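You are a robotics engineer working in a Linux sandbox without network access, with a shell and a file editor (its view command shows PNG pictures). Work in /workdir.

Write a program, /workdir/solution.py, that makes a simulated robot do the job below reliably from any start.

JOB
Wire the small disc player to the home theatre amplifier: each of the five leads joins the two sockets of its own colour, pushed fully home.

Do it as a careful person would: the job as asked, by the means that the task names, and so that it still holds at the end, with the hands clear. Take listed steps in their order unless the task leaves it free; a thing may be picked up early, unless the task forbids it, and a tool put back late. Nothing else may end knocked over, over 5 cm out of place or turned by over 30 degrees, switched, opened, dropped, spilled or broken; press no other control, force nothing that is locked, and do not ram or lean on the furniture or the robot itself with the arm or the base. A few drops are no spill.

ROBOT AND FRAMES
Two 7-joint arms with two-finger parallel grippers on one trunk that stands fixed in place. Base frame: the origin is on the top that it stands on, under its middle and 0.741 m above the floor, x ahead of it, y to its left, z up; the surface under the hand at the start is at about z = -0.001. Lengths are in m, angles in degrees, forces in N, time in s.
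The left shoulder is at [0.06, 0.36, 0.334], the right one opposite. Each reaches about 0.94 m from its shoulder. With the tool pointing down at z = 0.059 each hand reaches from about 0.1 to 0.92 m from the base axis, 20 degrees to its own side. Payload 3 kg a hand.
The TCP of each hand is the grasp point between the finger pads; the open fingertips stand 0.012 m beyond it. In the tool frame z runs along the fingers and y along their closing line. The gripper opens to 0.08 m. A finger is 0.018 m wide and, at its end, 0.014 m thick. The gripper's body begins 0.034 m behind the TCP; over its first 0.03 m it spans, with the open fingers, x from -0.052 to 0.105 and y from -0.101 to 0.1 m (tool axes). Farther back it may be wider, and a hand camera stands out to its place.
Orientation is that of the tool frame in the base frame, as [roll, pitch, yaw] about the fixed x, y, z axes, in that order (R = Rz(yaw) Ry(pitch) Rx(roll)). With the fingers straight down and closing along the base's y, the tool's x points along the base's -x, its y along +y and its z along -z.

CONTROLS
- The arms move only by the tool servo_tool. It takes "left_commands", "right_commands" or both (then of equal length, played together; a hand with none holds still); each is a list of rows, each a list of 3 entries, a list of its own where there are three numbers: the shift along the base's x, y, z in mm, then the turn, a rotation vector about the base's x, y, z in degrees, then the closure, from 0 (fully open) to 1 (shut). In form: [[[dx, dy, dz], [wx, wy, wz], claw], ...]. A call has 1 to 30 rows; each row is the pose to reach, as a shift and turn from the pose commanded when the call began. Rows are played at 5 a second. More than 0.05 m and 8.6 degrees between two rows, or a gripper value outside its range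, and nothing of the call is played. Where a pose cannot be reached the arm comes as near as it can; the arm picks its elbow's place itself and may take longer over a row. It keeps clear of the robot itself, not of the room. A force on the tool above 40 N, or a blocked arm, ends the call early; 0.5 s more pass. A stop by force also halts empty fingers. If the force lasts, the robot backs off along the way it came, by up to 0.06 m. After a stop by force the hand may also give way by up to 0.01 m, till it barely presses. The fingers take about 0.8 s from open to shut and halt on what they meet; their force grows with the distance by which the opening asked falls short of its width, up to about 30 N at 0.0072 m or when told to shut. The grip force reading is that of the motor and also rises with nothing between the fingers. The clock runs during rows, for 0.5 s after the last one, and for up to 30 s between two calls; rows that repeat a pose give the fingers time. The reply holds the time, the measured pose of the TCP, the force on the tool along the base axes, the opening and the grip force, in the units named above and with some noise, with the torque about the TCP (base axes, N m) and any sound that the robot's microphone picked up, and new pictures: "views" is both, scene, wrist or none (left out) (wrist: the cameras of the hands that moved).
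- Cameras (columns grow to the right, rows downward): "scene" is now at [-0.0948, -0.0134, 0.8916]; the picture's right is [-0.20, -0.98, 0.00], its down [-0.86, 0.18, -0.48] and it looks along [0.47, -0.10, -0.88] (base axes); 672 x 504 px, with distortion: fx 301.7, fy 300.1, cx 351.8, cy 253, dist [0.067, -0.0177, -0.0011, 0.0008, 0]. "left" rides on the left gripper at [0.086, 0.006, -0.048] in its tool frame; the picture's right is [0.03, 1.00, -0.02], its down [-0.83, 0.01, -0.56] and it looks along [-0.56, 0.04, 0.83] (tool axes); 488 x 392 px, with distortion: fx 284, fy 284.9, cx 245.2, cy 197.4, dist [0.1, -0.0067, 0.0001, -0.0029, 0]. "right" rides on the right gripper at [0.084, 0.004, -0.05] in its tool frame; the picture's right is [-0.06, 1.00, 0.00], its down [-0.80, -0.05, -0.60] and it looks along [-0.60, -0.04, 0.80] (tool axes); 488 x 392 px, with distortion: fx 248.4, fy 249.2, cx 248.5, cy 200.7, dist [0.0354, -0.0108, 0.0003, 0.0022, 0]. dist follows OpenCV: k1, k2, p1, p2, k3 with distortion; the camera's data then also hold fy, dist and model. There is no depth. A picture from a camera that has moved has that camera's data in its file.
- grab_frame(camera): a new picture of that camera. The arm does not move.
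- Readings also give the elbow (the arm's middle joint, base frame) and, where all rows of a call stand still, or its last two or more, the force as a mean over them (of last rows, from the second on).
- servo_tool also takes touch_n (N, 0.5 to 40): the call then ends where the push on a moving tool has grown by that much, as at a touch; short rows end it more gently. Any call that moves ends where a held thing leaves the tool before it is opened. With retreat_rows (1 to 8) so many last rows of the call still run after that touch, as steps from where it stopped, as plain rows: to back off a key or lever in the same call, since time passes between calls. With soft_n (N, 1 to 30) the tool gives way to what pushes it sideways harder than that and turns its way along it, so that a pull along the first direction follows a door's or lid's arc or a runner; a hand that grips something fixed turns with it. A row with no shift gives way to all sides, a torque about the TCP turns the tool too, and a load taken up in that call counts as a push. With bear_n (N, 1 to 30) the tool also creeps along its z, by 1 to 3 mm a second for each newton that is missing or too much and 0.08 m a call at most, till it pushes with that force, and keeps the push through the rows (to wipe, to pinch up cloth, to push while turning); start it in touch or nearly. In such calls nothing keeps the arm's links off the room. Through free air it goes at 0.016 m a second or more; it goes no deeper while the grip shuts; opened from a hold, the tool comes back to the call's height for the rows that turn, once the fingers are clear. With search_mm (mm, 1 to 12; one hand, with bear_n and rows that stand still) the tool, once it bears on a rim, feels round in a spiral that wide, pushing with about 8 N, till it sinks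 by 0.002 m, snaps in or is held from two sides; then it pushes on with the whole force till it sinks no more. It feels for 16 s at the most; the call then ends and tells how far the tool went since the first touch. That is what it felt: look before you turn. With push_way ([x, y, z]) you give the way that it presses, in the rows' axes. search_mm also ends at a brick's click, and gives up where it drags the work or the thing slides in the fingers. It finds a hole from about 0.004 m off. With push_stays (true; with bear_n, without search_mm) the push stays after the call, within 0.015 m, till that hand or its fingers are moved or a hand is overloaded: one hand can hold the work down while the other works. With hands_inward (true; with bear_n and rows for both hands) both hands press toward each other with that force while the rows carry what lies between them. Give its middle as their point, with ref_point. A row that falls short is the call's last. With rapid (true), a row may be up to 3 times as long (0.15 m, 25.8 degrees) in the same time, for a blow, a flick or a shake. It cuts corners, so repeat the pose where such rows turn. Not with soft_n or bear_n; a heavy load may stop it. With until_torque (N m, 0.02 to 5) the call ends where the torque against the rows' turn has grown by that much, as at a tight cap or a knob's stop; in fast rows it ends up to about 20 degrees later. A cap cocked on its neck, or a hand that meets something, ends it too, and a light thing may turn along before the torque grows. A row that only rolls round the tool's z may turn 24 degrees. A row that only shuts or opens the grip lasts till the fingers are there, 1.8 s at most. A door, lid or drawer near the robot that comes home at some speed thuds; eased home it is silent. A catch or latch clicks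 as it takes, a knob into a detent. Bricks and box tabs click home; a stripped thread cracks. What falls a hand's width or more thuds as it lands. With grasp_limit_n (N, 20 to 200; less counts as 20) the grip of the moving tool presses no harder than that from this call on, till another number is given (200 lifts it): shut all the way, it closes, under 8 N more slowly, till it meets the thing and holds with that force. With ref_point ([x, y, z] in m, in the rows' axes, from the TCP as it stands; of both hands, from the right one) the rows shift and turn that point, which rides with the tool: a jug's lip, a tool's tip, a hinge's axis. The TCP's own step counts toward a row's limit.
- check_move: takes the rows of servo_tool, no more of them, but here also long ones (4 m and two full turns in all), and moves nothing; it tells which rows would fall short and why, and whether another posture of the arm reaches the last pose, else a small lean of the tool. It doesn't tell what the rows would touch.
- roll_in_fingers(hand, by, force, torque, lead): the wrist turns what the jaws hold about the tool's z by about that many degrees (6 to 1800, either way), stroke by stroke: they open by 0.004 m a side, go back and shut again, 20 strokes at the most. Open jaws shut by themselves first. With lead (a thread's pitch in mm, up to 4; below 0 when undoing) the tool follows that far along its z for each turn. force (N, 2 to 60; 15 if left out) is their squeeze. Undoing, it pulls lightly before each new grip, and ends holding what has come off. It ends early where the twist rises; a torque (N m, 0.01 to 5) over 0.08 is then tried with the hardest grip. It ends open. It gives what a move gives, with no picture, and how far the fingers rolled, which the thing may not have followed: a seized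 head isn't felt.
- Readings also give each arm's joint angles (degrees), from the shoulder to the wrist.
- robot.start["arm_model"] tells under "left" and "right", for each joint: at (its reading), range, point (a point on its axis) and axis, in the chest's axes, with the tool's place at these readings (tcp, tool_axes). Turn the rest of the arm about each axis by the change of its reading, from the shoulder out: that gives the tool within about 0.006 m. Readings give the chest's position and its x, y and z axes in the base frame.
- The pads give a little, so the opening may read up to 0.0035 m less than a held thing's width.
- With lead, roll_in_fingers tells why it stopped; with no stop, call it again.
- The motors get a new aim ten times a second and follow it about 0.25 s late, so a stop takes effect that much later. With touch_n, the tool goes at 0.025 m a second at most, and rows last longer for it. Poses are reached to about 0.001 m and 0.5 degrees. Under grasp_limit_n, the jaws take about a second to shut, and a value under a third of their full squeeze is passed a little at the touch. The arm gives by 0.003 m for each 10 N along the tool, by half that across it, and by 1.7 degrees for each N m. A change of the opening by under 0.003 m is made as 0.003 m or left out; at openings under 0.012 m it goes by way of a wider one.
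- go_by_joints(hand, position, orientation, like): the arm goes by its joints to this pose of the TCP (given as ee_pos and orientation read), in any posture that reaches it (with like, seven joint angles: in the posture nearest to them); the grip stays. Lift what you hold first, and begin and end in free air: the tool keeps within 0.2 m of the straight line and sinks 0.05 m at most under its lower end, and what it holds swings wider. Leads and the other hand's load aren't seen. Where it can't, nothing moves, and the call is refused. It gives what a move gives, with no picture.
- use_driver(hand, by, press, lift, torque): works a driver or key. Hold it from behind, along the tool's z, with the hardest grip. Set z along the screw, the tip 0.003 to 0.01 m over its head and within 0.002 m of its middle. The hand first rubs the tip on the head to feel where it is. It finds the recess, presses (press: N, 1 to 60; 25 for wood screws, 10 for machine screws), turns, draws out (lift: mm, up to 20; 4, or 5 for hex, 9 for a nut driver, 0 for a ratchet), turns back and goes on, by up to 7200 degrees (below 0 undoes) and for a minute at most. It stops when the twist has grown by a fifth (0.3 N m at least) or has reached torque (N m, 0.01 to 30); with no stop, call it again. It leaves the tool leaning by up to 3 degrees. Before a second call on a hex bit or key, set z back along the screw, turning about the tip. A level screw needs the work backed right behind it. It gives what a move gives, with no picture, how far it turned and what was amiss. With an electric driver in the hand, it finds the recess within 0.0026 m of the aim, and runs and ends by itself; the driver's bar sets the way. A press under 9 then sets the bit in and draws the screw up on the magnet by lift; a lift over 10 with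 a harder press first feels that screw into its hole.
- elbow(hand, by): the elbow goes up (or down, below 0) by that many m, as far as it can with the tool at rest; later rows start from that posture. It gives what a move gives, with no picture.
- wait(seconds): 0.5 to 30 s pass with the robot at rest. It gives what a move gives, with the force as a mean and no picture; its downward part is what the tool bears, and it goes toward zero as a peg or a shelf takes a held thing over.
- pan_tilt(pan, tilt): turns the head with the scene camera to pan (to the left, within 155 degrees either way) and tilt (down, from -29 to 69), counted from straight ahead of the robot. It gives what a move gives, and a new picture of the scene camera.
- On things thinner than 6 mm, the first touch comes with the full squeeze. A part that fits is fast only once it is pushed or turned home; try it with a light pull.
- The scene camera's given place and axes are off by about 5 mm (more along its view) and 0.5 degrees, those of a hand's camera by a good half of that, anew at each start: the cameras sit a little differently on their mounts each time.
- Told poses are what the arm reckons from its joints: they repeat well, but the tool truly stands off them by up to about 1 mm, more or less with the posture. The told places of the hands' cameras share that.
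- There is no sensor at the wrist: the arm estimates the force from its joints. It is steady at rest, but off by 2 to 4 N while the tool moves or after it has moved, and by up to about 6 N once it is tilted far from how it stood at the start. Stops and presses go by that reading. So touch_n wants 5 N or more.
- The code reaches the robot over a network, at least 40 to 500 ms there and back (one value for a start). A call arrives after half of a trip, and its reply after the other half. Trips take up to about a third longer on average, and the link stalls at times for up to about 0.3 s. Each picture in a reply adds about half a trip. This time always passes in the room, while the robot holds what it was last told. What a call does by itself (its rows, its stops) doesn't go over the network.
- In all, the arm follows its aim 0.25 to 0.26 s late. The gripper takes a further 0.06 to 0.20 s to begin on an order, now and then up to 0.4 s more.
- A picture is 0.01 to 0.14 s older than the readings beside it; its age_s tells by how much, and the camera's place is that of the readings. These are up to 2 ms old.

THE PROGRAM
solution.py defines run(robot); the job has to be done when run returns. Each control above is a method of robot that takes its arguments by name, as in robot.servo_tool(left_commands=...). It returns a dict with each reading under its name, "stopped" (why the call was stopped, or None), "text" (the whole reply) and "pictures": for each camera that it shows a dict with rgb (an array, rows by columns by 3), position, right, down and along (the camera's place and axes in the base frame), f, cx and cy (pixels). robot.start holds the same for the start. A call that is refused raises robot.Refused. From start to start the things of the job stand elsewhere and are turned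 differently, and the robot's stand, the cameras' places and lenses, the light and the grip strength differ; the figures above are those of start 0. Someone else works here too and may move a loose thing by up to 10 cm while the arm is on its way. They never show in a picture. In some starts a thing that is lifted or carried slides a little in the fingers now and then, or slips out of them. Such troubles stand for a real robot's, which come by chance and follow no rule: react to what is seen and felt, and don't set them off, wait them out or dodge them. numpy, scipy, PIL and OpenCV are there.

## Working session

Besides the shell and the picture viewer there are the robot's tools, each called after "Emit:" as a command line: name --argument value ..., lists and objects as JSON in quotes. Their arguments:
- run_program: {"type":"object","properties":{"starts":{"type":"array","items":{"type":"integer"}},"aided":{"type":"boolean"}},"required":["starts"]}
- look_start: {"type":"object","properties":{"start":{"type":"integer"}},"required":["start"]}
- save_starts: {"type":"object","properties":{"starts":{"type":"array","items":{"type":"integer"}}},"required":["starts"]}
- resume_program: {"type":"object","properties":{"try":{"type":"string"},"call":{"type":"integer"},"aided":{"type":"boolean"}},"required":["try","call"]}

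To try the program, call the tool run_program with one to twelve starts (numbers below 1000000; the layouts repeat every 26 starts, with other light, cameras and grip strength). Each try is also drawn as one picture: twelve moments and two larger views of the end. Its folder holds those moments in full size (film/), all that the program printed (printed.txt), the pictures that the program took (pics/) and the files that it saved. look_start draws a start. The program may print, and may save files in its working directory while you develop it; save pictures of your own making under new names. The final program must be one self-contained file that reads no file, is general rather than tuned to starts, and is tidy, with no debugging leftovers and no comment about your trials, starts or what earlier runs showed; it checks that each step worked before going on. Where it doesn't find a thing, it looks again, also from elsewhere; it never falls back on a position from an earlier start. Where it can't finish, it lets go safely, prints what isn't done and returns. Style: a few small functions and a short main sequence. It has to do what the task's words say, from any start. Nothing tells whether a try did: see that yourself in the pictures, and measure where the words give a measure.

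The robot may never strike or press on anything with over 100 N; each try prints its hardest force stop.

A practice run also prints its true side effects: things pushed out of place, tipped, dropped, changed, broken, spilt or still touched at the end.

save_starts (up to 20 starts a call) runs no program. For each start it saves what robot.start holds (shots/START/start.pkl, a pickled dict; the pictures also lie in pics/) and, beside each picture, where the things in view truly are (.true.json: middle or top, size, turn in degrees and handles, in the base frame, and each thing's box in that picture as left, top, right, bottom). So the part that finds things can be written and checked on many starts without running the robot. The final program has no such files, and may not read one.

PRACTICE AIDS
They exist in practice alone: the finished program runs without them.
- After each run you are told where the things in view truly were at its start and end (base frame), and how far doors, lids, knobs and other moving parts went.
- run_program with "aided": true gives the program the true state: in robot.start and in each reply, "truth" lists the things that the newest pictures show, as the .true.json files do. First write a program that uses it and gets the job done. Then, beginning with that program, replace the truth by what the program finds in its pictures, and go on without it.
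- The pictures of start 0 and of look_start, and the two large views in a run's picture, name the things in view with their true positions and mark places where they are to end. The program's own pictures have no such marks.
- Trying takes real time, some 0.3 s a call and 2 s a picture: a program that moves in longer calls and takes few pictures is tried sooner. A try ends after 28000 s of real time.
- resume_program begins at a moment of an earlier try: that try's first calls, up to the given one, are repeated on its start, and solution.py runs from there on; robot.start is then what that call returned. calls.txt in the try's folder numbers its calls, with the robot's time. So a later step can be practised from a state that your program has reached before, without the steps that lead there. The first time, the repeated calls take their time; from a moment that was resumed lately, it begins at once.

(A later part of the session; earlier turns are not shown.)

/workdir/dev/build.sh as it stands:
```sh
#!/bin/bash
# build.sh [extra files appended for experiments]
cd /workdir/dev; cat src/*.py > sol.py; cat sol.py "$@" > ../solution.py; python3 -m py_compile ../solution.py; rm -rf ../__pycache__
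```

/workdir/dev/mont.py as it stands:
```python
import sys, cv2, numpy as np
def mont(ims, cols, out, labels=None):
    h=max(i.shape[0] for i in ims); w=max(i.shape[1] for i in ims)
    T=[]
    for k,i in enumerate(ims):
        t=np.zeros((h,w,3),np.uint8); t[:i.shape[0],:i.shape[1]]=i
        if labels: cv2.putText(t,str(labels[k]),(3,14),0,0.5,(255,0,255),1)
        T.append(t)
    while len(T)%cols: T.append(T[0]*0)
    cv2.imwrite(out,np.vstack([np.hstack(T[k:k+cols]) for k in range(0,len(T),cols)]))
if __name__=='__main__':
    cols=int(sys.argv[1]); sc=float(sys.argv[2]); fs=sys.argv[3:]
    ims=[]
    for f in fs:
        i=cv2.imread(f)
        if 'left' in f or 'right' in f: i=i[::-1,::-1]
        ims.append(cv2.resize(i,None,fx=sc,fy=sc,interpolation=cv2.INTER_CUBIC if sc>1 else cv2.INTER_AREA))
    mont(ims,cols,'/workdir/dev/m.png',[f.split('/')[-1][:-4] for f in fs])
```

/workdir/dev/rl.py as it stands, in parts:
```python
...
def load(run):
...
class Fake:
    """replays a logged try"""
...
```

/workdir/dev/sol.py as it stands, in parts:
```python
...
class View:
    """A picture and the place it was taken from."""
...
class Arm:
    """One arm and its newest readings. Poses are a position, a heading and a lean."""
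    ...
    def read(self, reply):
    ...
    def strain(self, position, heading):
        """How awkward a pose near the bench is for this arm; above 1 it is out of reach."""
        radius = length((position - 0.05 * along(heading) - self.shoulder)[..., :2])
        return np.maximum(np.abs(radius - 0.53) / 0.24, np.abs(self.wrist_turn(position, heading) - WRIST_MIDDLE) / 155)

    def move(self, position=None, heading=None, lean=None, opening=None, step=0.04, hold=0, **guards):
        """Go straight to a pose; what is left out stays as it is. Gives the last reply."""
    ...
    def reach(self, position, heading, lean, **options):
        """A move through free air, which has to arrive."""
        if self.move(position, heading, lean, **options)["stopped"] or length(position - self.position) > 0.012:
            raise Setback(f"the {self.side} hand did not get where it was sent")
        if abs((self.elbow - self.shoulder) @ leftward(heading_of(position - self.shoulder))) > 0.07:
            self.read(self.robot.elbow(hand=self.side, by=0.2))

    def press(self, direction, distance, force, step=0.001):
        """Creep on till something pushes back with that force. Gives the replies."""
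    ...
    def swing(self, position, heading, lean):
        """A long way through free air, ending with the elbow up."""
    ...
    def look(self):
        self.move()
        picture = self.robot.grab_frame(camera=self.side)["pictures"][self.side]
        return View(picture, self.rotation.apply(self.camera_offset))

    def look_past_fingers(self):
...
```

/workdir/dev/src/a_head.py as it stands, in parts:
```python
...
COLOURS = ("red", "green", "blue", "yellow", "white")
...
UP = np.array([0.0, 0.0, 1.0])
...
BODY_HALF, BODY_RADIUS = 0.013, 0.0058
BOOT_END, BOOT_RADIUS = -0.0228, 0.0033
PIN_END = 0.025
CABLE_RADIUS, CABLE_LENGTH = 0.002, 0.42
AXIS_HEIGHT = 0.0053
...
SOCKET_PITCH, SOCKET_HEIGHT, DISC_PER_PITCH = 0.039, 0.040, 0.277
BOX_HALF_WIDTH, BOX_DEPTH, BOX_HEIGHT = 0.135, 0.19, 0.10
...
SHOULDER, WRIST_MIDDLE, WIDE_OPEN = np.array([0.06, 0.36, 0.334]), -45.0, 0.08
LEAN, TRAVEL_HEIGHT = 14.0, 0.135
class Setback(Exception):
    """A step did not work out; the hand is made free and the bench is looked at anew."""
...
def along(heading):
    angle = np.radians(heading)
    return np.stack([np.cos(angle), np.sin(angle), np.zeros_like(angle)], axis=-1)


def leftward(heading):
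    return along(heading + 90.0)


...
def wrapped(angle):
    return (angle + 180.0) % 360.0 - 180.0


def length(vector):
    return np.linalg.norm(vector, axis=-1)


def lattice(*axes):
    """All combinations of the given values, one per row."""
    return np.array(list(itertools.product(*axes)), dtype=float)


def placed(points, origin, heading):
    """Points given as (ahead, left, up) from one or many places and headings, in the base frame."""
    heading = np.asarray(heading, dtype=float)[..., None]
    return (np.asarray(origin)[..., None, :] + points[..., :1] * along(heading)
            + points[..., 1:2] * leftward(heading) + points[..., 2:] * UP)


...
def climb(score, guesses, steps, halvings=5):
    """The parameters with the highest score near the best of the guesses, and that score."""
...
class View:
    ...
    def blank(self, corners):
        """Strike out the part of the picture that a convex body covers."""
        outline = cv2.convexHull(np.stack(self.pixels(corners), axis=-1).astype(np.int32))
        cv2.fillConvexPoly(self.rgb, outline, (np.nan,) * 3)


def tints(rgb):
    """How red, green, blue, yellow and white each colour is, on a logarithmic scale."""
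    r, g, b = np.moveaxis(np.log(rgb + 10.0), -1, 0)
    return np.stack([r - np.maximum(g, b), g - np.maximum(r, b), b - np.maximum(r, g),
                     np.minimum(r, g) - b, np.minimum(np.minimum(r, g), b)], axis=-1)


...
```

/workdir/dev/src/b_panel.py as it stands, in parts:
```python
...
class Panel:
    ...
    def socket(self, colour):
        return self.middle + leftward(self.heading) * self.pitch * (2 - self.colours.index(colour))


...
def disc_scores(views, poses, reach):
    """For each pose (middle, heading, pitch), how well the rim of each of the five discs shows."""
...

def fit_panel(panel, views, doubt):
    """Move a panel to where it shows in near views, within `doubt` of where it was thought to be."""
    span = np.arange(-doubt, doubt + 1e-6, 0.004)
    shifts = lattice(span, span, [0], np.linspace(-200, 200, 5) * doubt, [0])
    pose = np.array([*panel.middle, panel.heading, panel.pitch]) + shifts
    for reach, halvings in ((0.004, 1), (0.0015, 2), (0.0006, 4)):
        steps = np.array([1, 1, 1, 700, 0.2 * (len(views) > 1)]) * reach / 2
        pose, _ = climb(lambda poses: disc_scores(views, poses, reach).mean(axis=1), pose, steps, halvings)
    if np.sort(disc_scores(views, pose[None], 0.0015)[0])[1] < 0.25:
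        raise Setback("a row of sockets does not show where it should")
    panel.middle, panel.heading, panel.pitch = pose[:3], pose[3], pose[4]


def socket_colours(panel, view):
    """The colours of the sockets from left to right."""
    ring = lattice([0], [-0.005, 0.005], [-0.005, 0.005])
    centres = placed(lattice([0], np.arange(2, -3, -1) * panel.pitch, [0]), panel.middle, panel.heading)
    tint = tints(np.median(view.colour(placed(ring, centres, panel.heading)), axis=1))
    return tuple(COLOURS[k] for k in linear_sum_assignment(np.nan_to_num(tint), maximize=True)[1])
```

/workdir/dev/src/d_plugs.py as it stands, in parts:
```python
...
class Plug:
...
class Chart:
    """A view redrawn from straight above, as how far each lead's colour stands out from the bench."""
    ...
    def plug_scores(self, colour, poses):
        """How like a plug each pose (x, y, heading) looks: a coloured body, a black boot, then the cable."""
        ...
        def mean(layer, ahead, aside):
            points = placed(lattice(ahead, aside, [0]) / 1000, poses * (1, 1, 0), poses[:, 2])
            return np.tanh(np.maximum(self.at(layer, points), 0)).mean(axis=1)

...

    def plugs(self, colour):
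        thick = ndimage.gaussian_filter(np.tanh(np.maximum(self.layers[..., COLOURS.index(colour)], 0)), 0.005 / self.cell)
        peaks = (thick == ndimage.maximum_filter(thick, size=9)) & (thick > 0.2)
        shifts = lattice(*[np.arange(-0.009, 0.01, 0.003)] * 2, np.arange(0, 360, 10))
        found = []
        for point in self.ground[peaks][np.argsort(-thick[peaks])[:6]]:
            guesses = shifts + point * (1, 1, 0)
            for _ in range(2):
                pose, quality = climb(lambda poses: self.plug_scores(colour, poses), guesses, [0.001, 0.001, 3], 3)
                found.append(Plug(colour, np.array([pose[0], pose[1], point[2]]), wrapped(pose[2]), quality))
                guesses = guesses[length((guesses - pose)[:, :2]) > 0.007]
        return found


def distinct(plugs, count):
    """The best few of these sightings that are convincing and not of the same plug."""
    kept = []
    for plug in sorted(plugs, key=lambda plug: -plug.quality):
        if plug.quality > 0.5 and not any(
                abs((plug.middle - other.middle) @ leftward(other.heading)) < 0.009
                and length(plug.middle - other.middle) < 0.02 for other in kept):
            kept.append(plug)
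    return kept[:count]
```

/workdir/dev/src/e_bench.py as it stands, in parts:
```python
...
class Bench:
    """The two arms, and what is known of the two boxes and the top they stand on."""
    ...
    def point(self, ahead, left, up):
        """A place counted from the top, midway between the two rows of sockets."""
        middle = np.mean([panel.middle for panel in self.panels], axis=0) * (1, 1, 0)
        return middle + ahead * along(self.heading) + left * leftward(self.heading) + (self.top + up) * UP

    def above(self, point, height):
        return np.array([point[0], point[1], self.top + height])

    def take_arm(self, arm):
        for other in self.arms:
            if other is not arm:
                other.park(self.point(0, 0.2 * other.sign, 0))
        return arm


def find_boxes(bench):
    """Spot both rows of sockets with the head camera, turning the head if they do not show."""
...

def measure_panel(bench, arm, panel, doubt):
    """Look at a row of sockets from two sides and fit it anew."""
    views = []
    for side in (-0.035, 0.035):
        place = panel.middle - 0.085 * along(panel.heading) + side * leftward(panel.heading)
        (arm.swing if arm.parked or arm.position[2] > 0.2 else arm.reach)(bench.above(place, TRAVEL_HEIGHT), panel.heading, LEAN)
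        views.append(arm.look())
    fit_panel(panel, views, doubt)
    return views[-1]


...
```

View /workdir/dev/m.png

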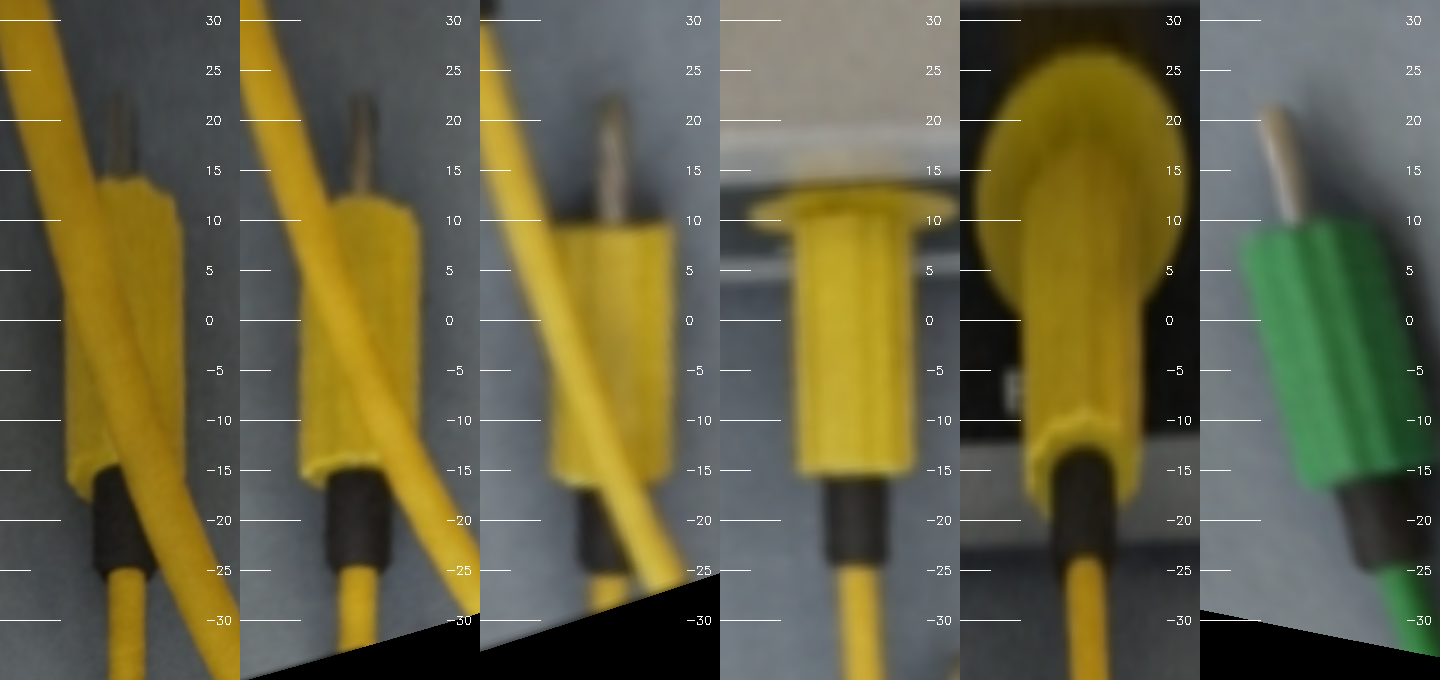

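```bash
cd /workdir/dev; python3 - <<'E'
p='/workdir/dev/src/a_head.py'; s=open(p).read()
s=s.replace('BOOT_END, BOOT_RADIUS = -0.0228, 0.0033\nPIN_END = 0.025\nCABLE_RADIUS, CABLE_LENGTH = 0.002,','BOOT_END, BOOT_RADIUS = -0.022, 0.0034\nPIN_END = 0.026\nCABLE_RADIUS, CABLE_LENGTH = 0.0018,')
open(p,'w').write(s)
p='/workdir/dev/src/d_plugs.py'; s=open(p).read()
a=s.index('    def plugs(self'); b=s.index('def distinct')
s=s[:a]+'''    def plugs(self, colour):
        """The few most plug-like things of this colour."""
        thick = ndimage.uniform_filter(np.minimum(self.layers[..., COLOURS.index(colour)], 1), 11)[::3, ::3]
        places = self.ground[::3, ::3][thick > 0.25][np.argsort(-thick[thick > 0.25])[:500]]
        guesses = (places[:, None] * (1, 1, 0) + lattice([0], [0], np.arange(0, 360, 12))).reshape(-1, 3)
        scores, found = self.plug_scores(colour, guesses), []
        while len(found) < 4 and np.any(scores > 0.45):
            best = guesses[np.argmax(scores)]
            pose, quality = climb(lambda poses: self.plug_scores(colour, poses), best, [0.001, 0.001, 3], 3)
            found.append(Plug(colour, np.array([*pose[:2], self.corner[2]]), wrapped(pose[2]), quality))
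            scores[length((guesses - best)[:, :2]) < 0.009] = 0
        return found


'''+s[b:]
s=s.replace('plug.quality > 0.5 and','plug.quality > 0.75 and')
open(p,'w').write(s)
p='/workdir/dev/src/b_panel.py'; s=open(p).read()
s=s.replace("    if np.sort(disc_scores(views, pose[None], 0.0015)[0])[1] < 0.25:","    if np.sort(disc_scores(views[:1], pose[None], 0.0015)[0])[-least] < 0.25:").replace("def fit_panel(panel, views, doubt):","def fit_panel(panel, views, doubt, least=3):")
open(p,'w').write(s)
p='/workdir/dev/src/e_bench.py'; s=open(p).read()
a=s.index('def measure_panel')
s=s[:a]+'''def measure_boxes(bench):
    """Look at each row of sockets from two sides: its place, its spacing and its colours."""
    arm = bench.take_arm(min(bench.arms, key=lambda arm: max(
        arm.strain(panel.middle - 0.085 * along(panel.heading), panel.heading) for panel in bench.panels)))
    for panel in bench.panels:
        views = []
        for side in (0.035, -0.035):
            place = panel.middle - 0.085 * along(panel.heading) + side * leftward(panel.heading)
            arm.swing(bench.above(place, TRAVEL_HEIGHT), panel.heading, LEAN)
            views.append(arm.look())
        fit_panel(panel, views, 0.055)
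        panel.colours = socket_colours(panel, views)
    bench.top = np.mean([panel.middle[2] for panel in bench.panels]) - SOCKET_HEIGHT


def raise_hands(bench):
    """Each hand goes to look down on its own half of the bench."""
    for arm in sorted(bench.arms, key=lambda arm: arm.parked):
        arm.swing(bench.point(-0.11, 0.16 * arm.sign, 0.26), bench.heading, -25.0)


def chart_of(bench, arm, centre, half_size):
    """What this hand's camera sees of the top, without the fingers, the boxes and the plugs in them."""
    view = arm.look_past_fingers()
    for panel in bench.panels:
        view.blank(placed(lattice([0, BOX_DEPTH], [-BOX_HALF_WIDTH, BOX_HALF_WIDTH], [-SOCKET_HEIGHT, 0.03]),
                          panel.middle, panel.heading))
        for colour in panel.filled:
            view.blank(placed(lattice([-0.028, 0], *[[-0.008, 0.008]] * 2), panel.socket(colour), panel.heading))
    return Chart(view, bench.above(centre, AXIS_HEIGHT), half_size)


def survey(bench):
    raise_hands(bench)
    charts = [chart_of(bench, arm, bench.point(-0.17, 0.16 * arm.sign, 0), 0.3) for arm in bench.arms]
    return [plug for colour in COLOURS for plug in distinct(
        [plug for chart in charts for plug in chart.plugs(colour)], len(bench.open_panels(colour)))]


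'''
s=s.replace('''    def take_arm(''','''    def open_panels(self, colour):
        return [panel for panel in self.panels if colour not in panel.filled]

    def take_arm(''')
open(p,'w').write(s)
p='/workdir/dev/src/b_panel.py'; s=open(p).read()
s=s.replace("def socket_colours(panel, view):","def socket_colours(panel, views):").replace("    tint = tints(np.median(view.colour(placed(ring, centres, panel.heading)), axis=1))\n","    tint = tints(np.nanmedian([view.colour(placed(ring, centres, panel.heading)) for view in views], axis=(0, 2)))\n")
open(p,'w').write(s)
E
cat > src/g_handle.py <<'E'
# ---------------------------------------------------------------- handling a plug

GRIP_BACK = 0.0055


def tip_drop(lean):
    """How far the fingertips reach below the grasp point."""
    return 0.012 * np.cos(np.radians(lean)) + 0.009 * np.sin(np.radians(lean))


def pick_up(bench, arm, plug):
    """Gives where the plug's middle lies from the grasp point (ahead, up)."""
    arm.move(opening=0.022)
    spot = plug.middle - GRIP_BACK * along(plug.heading)
    arm.swing(bench.above(spot, TRAVEL_HEIGHT), plug.heading, LEAN)
    seen = [p for p in distinct(chart_of(bench, arm, plug.middle, 0.06).plugs(plug.colour), 2) if length(p.middle - plug.middle) < 0.008]
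    print('  ', plug, seen)
    if not seen:
        raise Setback("the plug has moved")
    plug = seen[0]
    spot = plug.middle - GRIP_BACK * along(plug.heading)
    arm.reach(bench.above(spot, tip_drop(LEAN) + 0.03), plug.heading, LEAN)
    arm.look()
    arm.reach(bench.above(spot, tip_drop(LEAN) + 0.016), plug.heading, LEAN)
    arm.press(-UP, 0.023, 6.0)
    top = arm.position[2] - tip_drop(LEAN)
    print('   top by touch', top, bench.top)
    arm.move(arm.position + 0.0005 * UP)
    arm.move(opening=0.0)
    arm.look()
    if not 0.008 < arm.gap < 0.0115:
        raise Setback("no plug in the fingers")
    hold = (plug.middle - arm.position) @ along(arm.heading), top + AXIS_HEIGHT - arm.position[2]
    arm.reach(bench.above(spot, 0.095), plug.heading, LEAN, step=0.02)
    return hold


def plug_in(bench, arm, hold, panel, colour):
    def place(short, up=0.0):
        return panel.socket(colour) - (hold[0] + BODY_HALF + short) * along(panel.heading) + (up - hold[1]) * UP

    def short():
        return (place(0) - arm.position) @ along(panel.heading)

    arm.reach(place(0.065, 0.047), panel.heading, LEAN, step=0.02)
    views = [arm.look()]
    fit_panel(panel, views, 0.016)
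    arm.reach(place(0.024, 0.012), panel.heading, LEAN, step=0.02)
    fit_panel(panel, views + [arm.look()], 0.004)
    arm.reach(place(0.019), panel.heading, LEAN, hold=1)
    arm.reach(place(0.0165), panel.heading, LEAN, hold=1)
    print('   aim error', (arm.position - place(0.0165)) * 1000)
    for force in (12, 28):
        arm.press(along(panel.heading), short() + 0.016, force)
        fit_panel(panel, [arm.look()], 0.016, 1)
        print('   short', short() * 1000, 'off', (arm.position - place(0)) @ leftward(panel.heading) * 1000, (arm.position - place(0))[2] * 1000)
    panel.filled.add(colour)
    arm.move(opening=0.02)
    arm.reach(place(0.005, 0.03), panel.heading, LEAN, step=0.02)
    arm.reach(place(0.03, 0.085), panel.heading, LEAN, opening=WIDE_OPEN)
    fit_panel(panel, [arm.look()], 0.008)


E
cat > dbg2.py <<'E'
_fp=fit_panel
def fit_panel(panel,views,*a):
    try: _fp(panel,views,*a)
    finally: print('   FIT',panel.middle,'%.2f %.5f'%(panel.heading,panel.pitch),np.round(disc_scores(views[-1:],np.array([[*panel.middle,panel.heading,panel.pitch]]),0.0015)[0],2))
E
cat > x4.py <<'E'
def run(robot):
    bench=Bench(robot)
    find_boxes(bench); raise_hands(bench); measure_boxes(bench)
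    for colour,side,k in (('yellow',-1,1),('yellow',1,0),('white',1,0),('white',1,1),('red',1,0),('red',1,1),('green',-1,0),('green',1,1),('blue',1,0),('blue',1,1)):
        plugs=[p for p in survey(bench) if p.colour==colour]
        if not plugs: print('none',colour); continue
        plug=max(plugs,key=lambda p:side*p.middle@leftward(bench.heading)); panel=bench.panels[k]
        arm=bench.take_arm(min(bench.arms,key=lambda a:max(a.strain(plug.middle,plug.heading),a.strain(panel.socket(colour)-0.05*along(panel.heading),panel.heading))))
        print('  ====',colour,k,arm.side)
        try: plug_in(bench,arm,pick_up(bench,arm,plug),panel,colour)
        except Setback as e:
            print(colour,k,e); arm.move(opening=0.022); arm.move(bench.above(arm.position,TRAVEL_HEIGHT)); arm.move(opening=0.08)
    survey(bench)
E
./build.sh x4.py dbg2.py dbg.py
```

```text
(no output)
```

Emit:
run_program --starts '[1,25]' --aided true

```text
start 1: the program ran to its end; ended at 414 s after 343 calls; force stops 3, the hardest at 280 N; side effects: none; picture: runs/016_start1/film.png
truly, at the start (base frame, m): green signal lead middle [0.333, 0.255, -0.006]; green signal plug middle [0.47, 0.243, -0.003], turned 83.0 degrees; green signal plug middle [0.448, 0.217, -0.003], turned 82.0 degrees; white signal lead middle [0.245, 0.099, -0.005]; white signal plug middle [0.4, 0.136, -0.003], turned 86.0 degrees; white signal plug middle [0.336, 0.016, -0.003], turned 87.0 degrees; yellow signal lead middle [0.309, 0.03, -0.006]; yellow signal plug middle [0.441, 0.026, -0.003], turned 76.0 degrees; yellow signal plug middle [0.427, -0.03, -0.003], turned 76.0 degrees; red signal lead middle [0.242, -0.131, -0.006]; red signal plug middle [0.319, -0.033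, -0.003], turned 110.0 degrees; red signal plug middle [0.386, -0.116, -0.003], turned 98.0 degrees; blue signal lead middle [0.266, -0.315, -0.006]; blue signal plug middle [0.342, -0.245, -0.003], turned 107.0 degrees; blue signal plug middle [0.394, -0.245, -0.003], turned 143.0 degrees; home theatre amplifier middle [0.549, -0.162, 0.04], turned -102.0 degrees
truly, at the end (base frame, m): green signal lead middle [0.333, 0.255, -0.006]; green signal plug middle [0.47, 0.242, -0.003], turned 81.0 degrees; green signal plug middle [0.448, 0.215, -0.003], turned 84.0 degrees; white signal lead middle [0.389, 0.066, 0.01]; white signal plug middle [0.509, 0.204, 0.032], turned 82.0 degrees; white signal plug middle [0.459, -0.106, 0.032], turned 79.0 degrees; yellow signal lead middle [0.352, -0.015, 0.008]; yellow signal plug middle [0.486, 0.052, 0.032], turned 82.0 degrees; yellow signal plug middle [0.447, -0.142, 0.031], turned 78.0 degrees; red signal lead middle [0.378, 0.045, 0.003]; red signal plug middle [0.503, 0.166, 0.032], turned 82.0 degrees; red signal plug middle [0.424, -0.149, -0.003], turned 27.0 degrees; blue signal lead middle [0.349, -0.016, 0.009]; blue signal plug middle [0.368, -0.211, -0.002], turned -169.0 degrees; blue signal plug middle [0.492, 0.09, 0.032], turned 82.0 degrees; home theatre amplifier middle [0.552, -0.163, 0.04], turned -101.0 degrees
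red 1 the left hand did not get where it was sent
green 0 the right hand did not get where it was sent
green 1 no plug in the fingers
REFUSED go_by_joints it found no way there; nothing moved
blue 1 the left hand did not get where it was sent

start 25: the program ran to its end; ended at 482 s after 404 calls; force stops 1, the hardest at 118 N; side effects: none; picture: runs/016_start25/film.png
truly, at the start (base frame, m): green signal lead middle [0.266, 0.255, -0.006]; green signal plug middle [0.398, 0.26, -0.003], turned 79.0 degrees; green signal plug middle [0.388, 0.202, -0.003], turned 79.0 degrees; white signal lead middle [0.214, 0.15, -0.006]; white signal plug middle [0.348, 0.178, -0.003], turned 89.0 degrees; white signal plug middle [0.334, 0.108, -0.003], turned 58.0 degrees; yellow signal lead middle [0.302, 0.031, -0.006]; yellow signal plug middle [0.436, 0.055, -0.003], turned 79.0 degrees; yellow signal plug middle [0.425, -0.002, -0.003], turned 79.0 degrees; red signal lead middle [0.284, -0.166, -0.006]; red signal plug middle [0.339, -0.056, -0.003], turned 144.0 degrees; red signal plug middle [0.39, -0.071, -0.003], turned 139.0 degrees; blue signal lead middle [0.214, -0.214, -0.005]; blue signal plug middle [0.351, -0.187, -0.003], turned 68.0 degrees; blue signal plug middle [0.33, -0.262, -0.003], turned 100.0 degrees; home theatre amplifier middle [0.545, -0.179, 0.04], turned -100.0 degrees
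truly, at the end (base frame, m): green signal lead middle [0.381, -0.03, 0.025]; green signal plug middle [0.437, -0.202, 0.032], turned 80.0 degrees; green signal plug middle [0.492, 0.115, 0.033], turned 81.0 degrees; white signal lead middle [0.385, 0.05, 0.01]; white signal plug middle [0.505, 0.192, 0.032], turned 81.0 degrees; white signal plug middle [0.45, -0.124, 0.032], turned 80.0 degrees; yellow signal lead middle [0.345, -0.044, 0.006]; yellow signal plug middle [0.479, 0.038, 0.032], turned 80.0 degrees; yellow signal plug middle [0.444, -0.163, 0.032], turned 80.0 degrees; red signal lead middle [0.354, 0.08, 0.003]; red signal plug middle [0.499, 0.153, 0.032], turned 81.0 degrees; red signal plug middle [0.436, -0.063, -0.003], turned 55.0 degrees; blue signal lead middle [0.363, -0.064, 0.015]; blue signal plug middle [0.486, 0.076, 0.032], turned 81.0 degrees; blue signal plug middle [0.431, -0.24, 0.032], turned 81.0 degrees; home theatre amplifier middle [0.547, -0.18, 0.04], turned -99.0 degrees
red 1 the left hand did not get where it was sent
```

```bash
cd /workdir; cat > dev/lg.sh <<'E'
#!/bin/bash
# lg.sh run pattern
grep -E "${2:-.}" /workdir/runs/$1/log.txt | sed 's/the force on the tool//; s/changed by as much.*/TOUCH/; s/ o\[[^]]*\]//; s/np.float64//g; s/np.float32//g; s/ servo//; s/stopped in row/row/; s/(\(left\|right\) hand): //' | cut -c1-${3:-150}
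E
chmod +x dev/lg.sh; dev/lg.sh 016_start1 "====|short|top by|plug_in/press|snap|^[a-z]"
```

```text
  ==== yellow 1 left
   top by touch -0.008020845775708968 -0.008281249999999997
#45 plug_in/press l t53.2 p[0.4382, -0.1381, 0.0403] F[0.7, 1.2, -0.3] g0.01  row 18  TOUCH
   short 4.24316373224872 off 0.10893801143671847 0.07915422429102814
#48 plug_in/press l t58.9 p[0.4498, -0.1418, 0.0391] F[-16.6, 8.2, 1.9] g0.01  
#49 plug_in/press l t60.5 p[0.4507, -0.1434, 0.0392] F[2.2, -1.9, -3.4] g0.01  row 5  TOUCH
   short -5.954285619478436 off 0.7661181223896488 -0.620845775708978
  ==== yellow 0 left
   top by touch -0.008020845775708968 -0.008281249999999997
#86 plug_in/press l t103.4 p[0.4751, 0.053, 0.0407] F[0.0, -0.2, -0.8] g0.01 snap row 24  TOUCH
   short -1.7122398826456928 off -0.3772235835109524 -0.15834577570898734
#89 plug_in/press l t107.9 p[0.4802, 0.0504, 0.0404] F[-23.9, 4.1, 3.0] g0.01  
   short -6.34268073618611 off 0.026958764012619846 -1.2708457757089897
  ==== white 0 right
   top by touch -0.007920845775708969 -0.008281249999999997
#126 plug_in/press r t150.5 p[0.4925, 0.2036, 0.0408] F[-0.7, -0.6, 1.5] g0.01  row 20  TOUCH
   short 6.703695360484749 off 3.180329148362532 1.766654224290995
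#129 plug_in/press r t156.5 p[0.5035, 0.2043, 0.0405] F[-24.9, -4.5, 6.3] g0.01 snap 
   short 6.690955319643782 off 6.803375106228229 4.229154224290994
  ==== white 1 left
   top by touch -0.007720845775708967 -0.008281249999999997
#166 plug_in/press l t199.0 p[0.4468, -0.1041, 0.0399] F[1.1, 0.4, -0.9] g0.01  row 20  TOUCH
   short 3.053048618670692 off -0.15121138385655902 -0.4708457757089807
#169 plug_in/press l t204.4 p[0.4573, -0.1058, 0.0389] F[-21.3, 12.0, 4.0] g0.01 snap 
#170 plug_in/press l t205.7 p[0.4573, -0.1057, 0.0388] F[0.6, 1.1, -2.8] g0.01  row 4  TOUCH
   short -7.428815414256998 off 0.11437204049992519 -1.8208457757089778
  ==== red 0 right
   top by touch -0.008020845775708968 -0.008281249999999997
#207 plug_in/press r t249.8 p[0.4918, 0.1675, 0.0409] F[-0.3, -0.2, 0.2] g0.01  row 22  TOUCH
   short 1.941366073982059 off 0.6075563441504402 -0.07084577570900391
#210 plug_in/press r t255.1 p[0.4979, 0.1667, 0.0404] F[-0.6, -2.3, 0.9] g0.01 snap row 18  TOUCH
   short -5.12648474317148 off -0.43941410071809006 -0.5958457757090224
  ==== red 1 left
red 1 the left hand did not get where it was sent
  ==== green 0 right
   top by touch -0.0025208457757089683 -0.008281249999999997
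green 0 the right hand did not get where it was sent
  ==== green 1 left
   top by touch 0.001979154224291034 -0.008281249999999997
green 1 no plug in the fingers
  ==== blue 0 right
   top by touch -0.007820845775708967 -0.008281249999999997
#312 plug_in/press r t378.6 p[0.4823, 0.091, 0.0408] F[-0.1, -1.1, 0.9] g0.01  row 24  TOUCH
   short 11.381600022777734 off -1.770050942774514 1.8291542242909742
#315 plug_in/press r t384.6 p[0.4913, 0.0906, 0.0407] F[0.3, -2.1, -0.6] g0.01 snap row 23  TOUCH
   short -8.886623036190489 off 0.45667054885775576 -0.13334577570903172
  ==== blue 1 left
blue 1 the left hand did not get where it was sent
```

```bash
cd /workdir; for r in 016_start1 016_start25; do grep -B2 -E "passed its limit|^[a-z]|REFUSED" runs/$r/log.txt | sed 's/the force on the tool//' | cut -c1-210; done; dev/lg.sh 016_start25 "====|short|plug_in/press|snap"; cd dev; cat > sv.py <<'E'
import sys,rl,cv2,numpy as np
from sol import *
from mont import mont
# sv.py run [scale] : merged top-down of every survey
L=rl.load(sys.argv[1]); rob=rl.Fake(L); arms={h:Arm(rob,h) for h in('left','right')}
cell=float(sys.argv[2])/1000 if len(sys.argv)>2 else 0.0019
V=[];ims=[];lab=[]
for k,(n,kw,r,st) in enumerate(L):
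    if isinstance(r,str): continue
    if 'left_ee_pos' in r: last=r
    if n=='grab_frame' and 'survey' in st:
        h=kw['camera']; a=arms[h]; a.read(last); V.append(View(r['pictures'][h],a.rotation.apply(a.camera_offset)))
        if len(V)==2:
            c=(V[0].origin+V[1].origin)/2*(1,1,0); A=np.arange(0.22,-0.2,-cell); B=np.arange(0.38,-0.38,-cell)
            g=placed(lattice(A,B,[0]),c,a.heading).reshape(len(A),len(B),3)
            i=[np.nan_to_num(v.colour(g)) for v in V]; i[0][:,len(B)//2:]=i[1][:,len(B)//2:]
            ims.append(i[0].astype(np.uint8)[:,:,::-1]); lab.append(k); V=[]
if len(sys.argv)>3: sl=slice(*[int(x) if x else None for x in sys.argv[3].split(':')]); ims=ims[sl]; lab=lab[sl]
mont(ims,max(1,min(len(ims),1600//ims[0].shape[1])),'m.png',lab)
E
python3 sv.py 016_start25; cp m.png m1.png; python3 sv.py 016_start1
```

```text
#48 plug_in/press servo l t58.9 p[0.4498, -0.1418, 0.0391] o[179.7, 13.4, 168.2] F[-16.6, 8.2, 1.9] g0.01  
#49 plug_in/press servo l t60.5 p[0.4507, -0.1434, 0.0392] o[179.6, 13.8, 168.3] F[2.2, -1.9, -3.4] g0.01  stopped in row 5 (left hand):  changed by as much as was asked; the commanded pose now lies on the row'
#50 plug_in/look servo l t61.6 p[0.4502, -0.143, 0.0398] o[-179.9, 14.0, 168.0] F[-0.1, 1.0, -0.1] g0.01  stopped in row 1 (left hand):  passed its limit at 40 N (the readings are from after the stop); the comm
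--
#228 grab_frame left
   Plug(colour='red', middle=array([ 0.4216, -0.1484, -0.003 ]), heading=np.float64(-63.0), quality=0.8781863451004028) [Plug(colour='red', middle=array([ 0.4211, -0.1437, -0.003 ]), heading=np.float64(-65.25),
#229 pick_up/reach servo l t276.4 p[0.4182, -0.1388, 0.0561] o[178.3, 14.0, 115.9] F[-1.5, 0.2, -3.4] g0.0224  stopped in row 3 (left hand):  passed its limit at 280 N (the readings are from after the stop); th
red 1 the left hand did not get where it was sent
--
#252 grab_frame right
#253 pick_up/reach servo r t303.8 p[0.4415, 0.2173, 0.0467] o[179.9, 13.6, 173.2] F[3.4, -0.8, 0.0] g0.0  stopped in row 2 (right hand): the held thing left the tool; the commanded pose is now the measured one
green 0 the right hand did not get where it was sent
--
#275 pick_up/look servo l t329.7 p[0.4632, 0.2423, 0.0167] o[-180.0, 14.1, 172.4] F[-0.4, 1.1, 3.5] g0.0  
#276 grab_frame left
green 1 no plug in the fingers
--
#284 survey/chart_of/look_past_fingers/look servo r t340.1 p[0.348, -0.1491, 0.2514] o[179.9, -24.9, 170.3] F[1.8, 0.2, 2.2] g0.0796  
#285 grab_frame right
REFUSED go_by_joints it found no way there; nothing moved
--
#333 grab_frame left
   Plug(colour='blue', middle=array([ 0.3664, -0.2112, -0.003 ]), heading=np.float64(-77.25), quality=1.174238681793213) [Plug(colour='blue', middle=array([ 0.3664, -0.2104, -0.003 ]), heading=np.float64(-80.25
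#334 pick_up/reach servo l t405.0 p[0.3653, -0.2049, 0.0535] o[179.5, 13.8, 100.2] F[0.1, 0.7, 0.2] g0.0224  stopped in row 3 (left hand):  passed its limit at 187 N (the readings are from after the stop); the 
blue 1 the left hand did not get where it was sent
#232 pick_up/look servo l t276.5 p[0.4299, -0.058, 0.0362] o[-179.9, 14.3, 143.7] F[-1.5, -0.6, 1.2] g0.0216  
#233 grab_frame left
#234 pick_up/reach servo l t277.5 p[0.4301, -0.0586, 0.0328] o[180.0, 14.4, 144.2] F[-0.7, -0.3, 0.4] g0.0216  stopped in row 1 (left hand):  passed its limit at 118 N (the readings are from after the stop); th
red 1 the left hand did not get where it was sent
  ==== yellow 1 left
#45 plug_in/press l t55.5 p[0.4343, -0.1602, 0.0405] F[-1.4, -1.1, 0.6] g0.0103 snap row 23  TOUCH
   short -0.8873791203368993 off -0.07995980369232637 0.029154224291033648
#48 plug_in/press l t59.4 p[0.4344, -0.1603, 0.0404] F[-0.7, -1.5, 0.6] g0.0103  row 12  TOUCH
   short -0.9374102483851564 off -0.4694475032404025 -0.3958457757089681
  ==== yellow 0 left
#85 plug_in/press l t101.6 p[0.4545, 0.0386, 0.0415] F[-1.3, -2.5, -1.0] g0.0103  row 23  TOUCH
   short 3.283509330437926 off 0.2302508406045653 -0.2458457757089777
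#88 plug_in/press l t107.1 p[0.4646, 0.0365, 0.0413] F[-24.0, 0.1, 4.6] g0.0103  
#89 plug_in/press l t108.5 p[0.4683, 0.0368, 0.0413] F[-0.9, -3.6, -1.7] g0.0103 snap row 4  TOUCH
   short 0.9720523725126489 off 0.17809026032471595 0.054154224291023956
  ==== white 0 right
#126 plug_in/press r t151.2 p[0.4927, 0.1918, 0.041] F[-7.8, 6.8, -1.9] g0.0103  
   short 2.0794146309807062 off -1.7339946985505363 -0.5708457757089835
#129 plug_in/press r t156.2 p[0.4989, 0.192, 0.0413] F[-1.6, 1.8, 1.0] g0.0103 snap row 18  TOUCH
   short -0.7128838161770789 off -0.7640771453171127 0.1291542242910157
  ==== white 1 left
#168 plug_in/press l t202.5 p[0.4369, -0.1206, 0.0404] F[-3.1, -1.3, -0.8] g0.0103  row 19  TOUCH
   short 2.796688496714466 off 0.40685537391741533 -0.5208457757089682
#171 plug_in/press l t207.1 p[0.4414, -0.1216, 0.0406] F[-1.3, -0.5, -1.2] g0.0103 snap row 16  TOUCH
   short -2.02556601918348 off 0.23119835764579716 -0.6333457757089698
  ==== red 0 right
#209 plug_in/press r t250.3 p[0.4867, 0.1551, 0.0417] F[-0.5, 2.7, 1.2] g0.0103  row 16  TOUCH
   short 6.132624990885492 off -0.23268412843996514 -0.07084577570897616
#212 plug_in/press r t255.7 p[0.4916, 0.1546, 0.0417] F[-2.2, 3.5, 1.6] g0.0103 snap row 20  TOUCH
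   short 1.2200174820806107 off 0.5300245429685003 -0.033345775708973346
  ==== red 1 left
  ==== green 0 right
#267 plug_in/press r t317.2 p[0.4787, 0.117, 0.0412] F[-1.0, 2.2, 1.1] g0.0103  row 18  TOUCH
   short 5.393842183130712 off 0.22393288407854472 -0.10834577570896509
#270 plug_in/press r t322.3 p[0.4837, 0.1164, 0.041] F[-1.0, 2.4, 0.8] g0.0103 snap row 18  TOUCH
   short -0.0970903740884904 off 0.41617296736302206 -0.3083457757089708
  ==== green 1 right
#307 plug_in/press r t367.1 p[0.4241, -0.1983, 0.0422] F[-2.5, 2.3, 3.8] g0.0103  row 18  TOUCH
   short 3.392250057549449 off 0.3157029698074529 -0.4208457757089723
#310 plug_in/press r t372.2 p[0.4314, -0.2008, 0.0417] F[1.2, 2.2, 2.2] g0.0103 snap row 18  TOUCH
   short -1.61560486824673 off 0.35801303413743185 -0.6708457757089725
  ==== blue 0 left
#347 plug_in/press l t416.6 p[0.4737, 0.0788, 0.0405] F[-2.1, -0.3, -0.9] g0.0103  row 20  TOUCH
   short 1.2150251766176443 off -0.030977275611319646 -1.133345775708977
#350 plug_in/press l t421.4 p[0.4787, 0.0777, 0.0405] F[-0.6, 1.9, -2.1] g0.0103 snap row 17  TOUCH
   short -3.6591586173057524 off -0.44850867459048954 -0.8333457757089824
  ==== blue 1 left
#388 plug_in/press l t465.3 p[0.4172, -0.2377, 0.0407] F[1.0, -0.9, -1.1] g0.0103  row 17  TOUCH
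   short 9.601298020832795 off -0.9528414615502617 0.39165422429103536
#391 plug_in/press l t470.4 p[0.4221, -0.2383, 0.0406] F[-1.0, 0.0, 0.6] g0.0103 snap row 18  TOUCH
   short 3.1341082257176547 off -1.0685034469563512 0.41665422429102567
```

View /workdir/dev/m1.png

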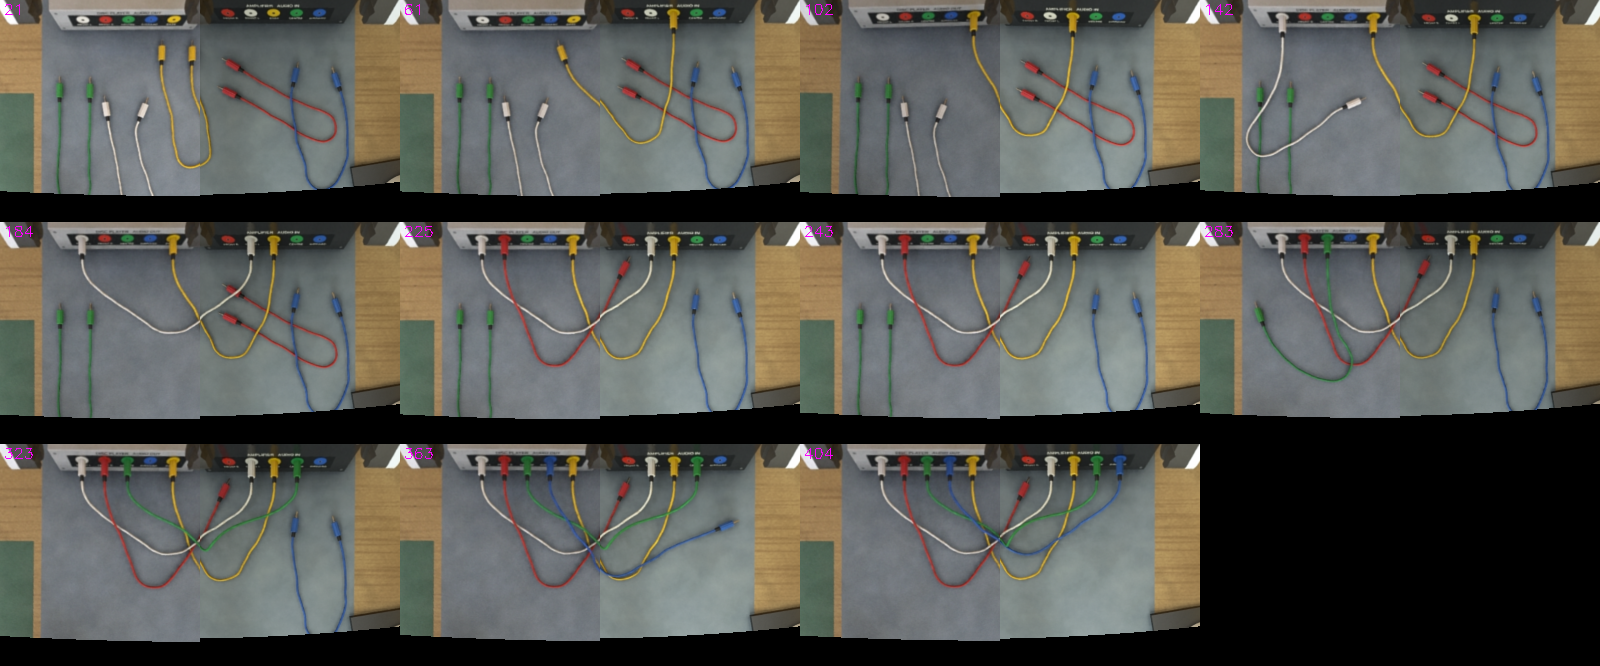

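View /workdir/dev/m.png

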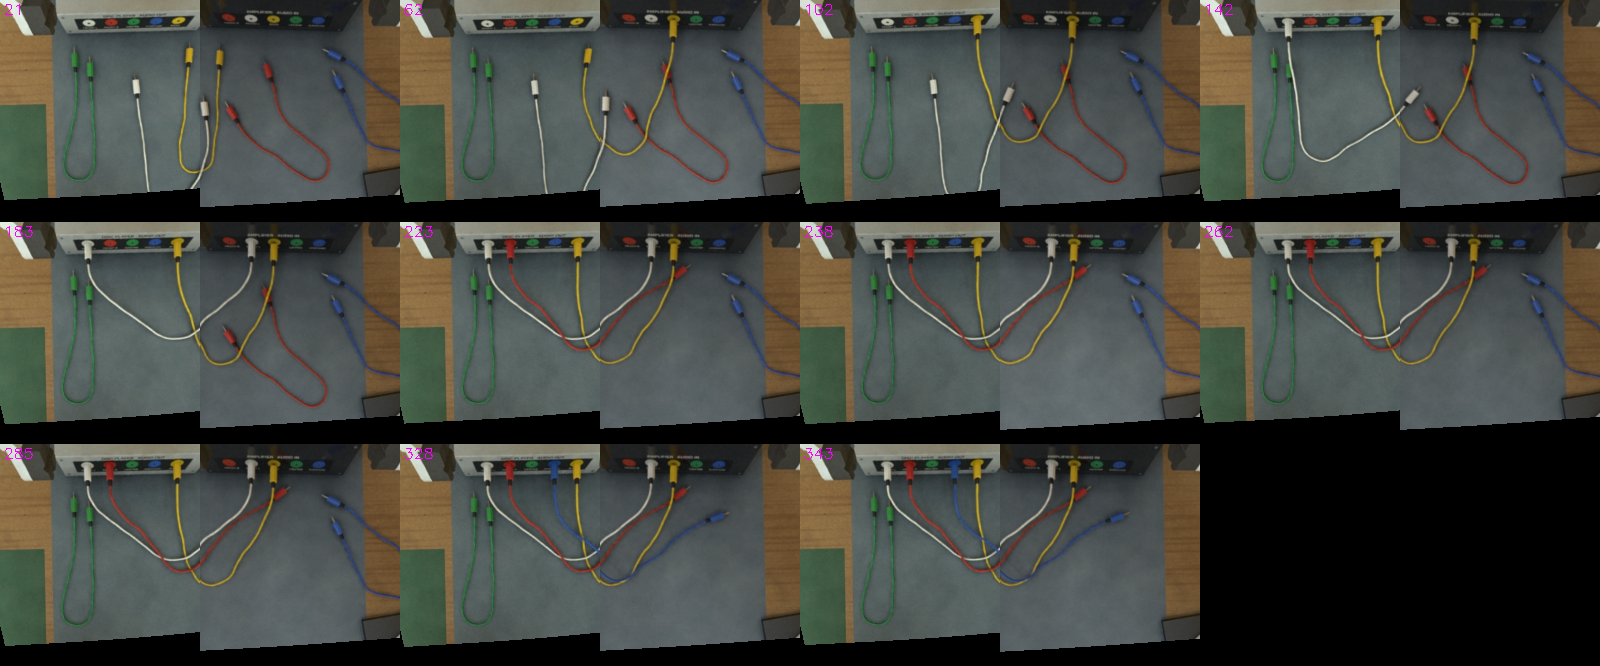

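```bash
cd /workdir/dev; cat > pv.py <<'E'
import sys,rl,cv2,numpy as np
from mont import mont
# pv.py cols scale crop(x0,x1,y0,y1 or -) run:k,k,k ...
cols,sc,crop=int(sys.argv[1]),float(sys.argv[2]),sys.argv[3]
ims=[];lab=[]
for a in sys.argv[4:]:
    run,ks=a.split(':'); L=rl.load(run)
    for k in ks.split(','):
        for c,p in L[int(k)][2]['pictures'].items():
            i=p['rgb'][:,:,::-1] if c=='scene' else p['rgb'][::-1,::-1,::-1]
            if crop!='-': x0,x1,y0,y1=map(int,crop.split(',')); i=i[y0:y1,x0:x1]
            ims.append(cv2.resize(np.ascontiguousarray(i),None,fx=sc,fy=sc,interpolation=cv2.INTER_CUBIC if sc>1 else cv2.INTER_AREA)); lab.append(k)
mont(ims,cols,'m.png',lab)
E
for r in 016_start1 016_start25; do grep -E "grab_frame|====" ../runs/$r/log.txt | sed 's/ grab_frame.*//; s/#//' | tr '\n' ' '; echo; done
```

```text
6 9 12 15 19 21   ==== yellow 1 left 26 29 35 39 42 47 51 56 60 62   ==== yellow 0 left 67 70 76 80 83 88 91 96 100 102   ==== white 0 right 107 110 116 120 123 128 131 136 140 142   ==== white 1 left 147 150 156 160 163 168 172 177 181 183   ==== red 0 right 188 191 197 201 204 209 212 217 221 223   ==== red 1 left 228 236 238   ==== green 0 right 243 246 252 260 262   ==== green 1 left 267 270 276 283 285   ==== blue 0 right 291 294 300 305 309 314 317 322 326 328   ==== blue 1 left 333 341 343 
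6 9 12 15 19 21   ==== yellow 1 left 26 29 35 39 42 47 50 55 59 61   ==== yellow 0 left 66 69 75 79 82 87 91 96 100 102   ==== white 0 right 107 110 116 120 123 128 131 136 140 142   ==== white 1 left 147 150 156 161 165 170 173 178 182 184   ==== red 0 right 189 192 198 203 206 211 214 219 223 225   ==== red 1 left 230 233 241 243   ==== green 0 right 248 251 257 261 264 269 272 277 281 283   ==== green 1 right 288 291 297 301 304 309 312 317 321 323   ==== blue 0 left 328 331 337 341 344 349 352 357 361 363   ==== blue 1 left 368 371 377 382 385 390 393 398 402 404 
```

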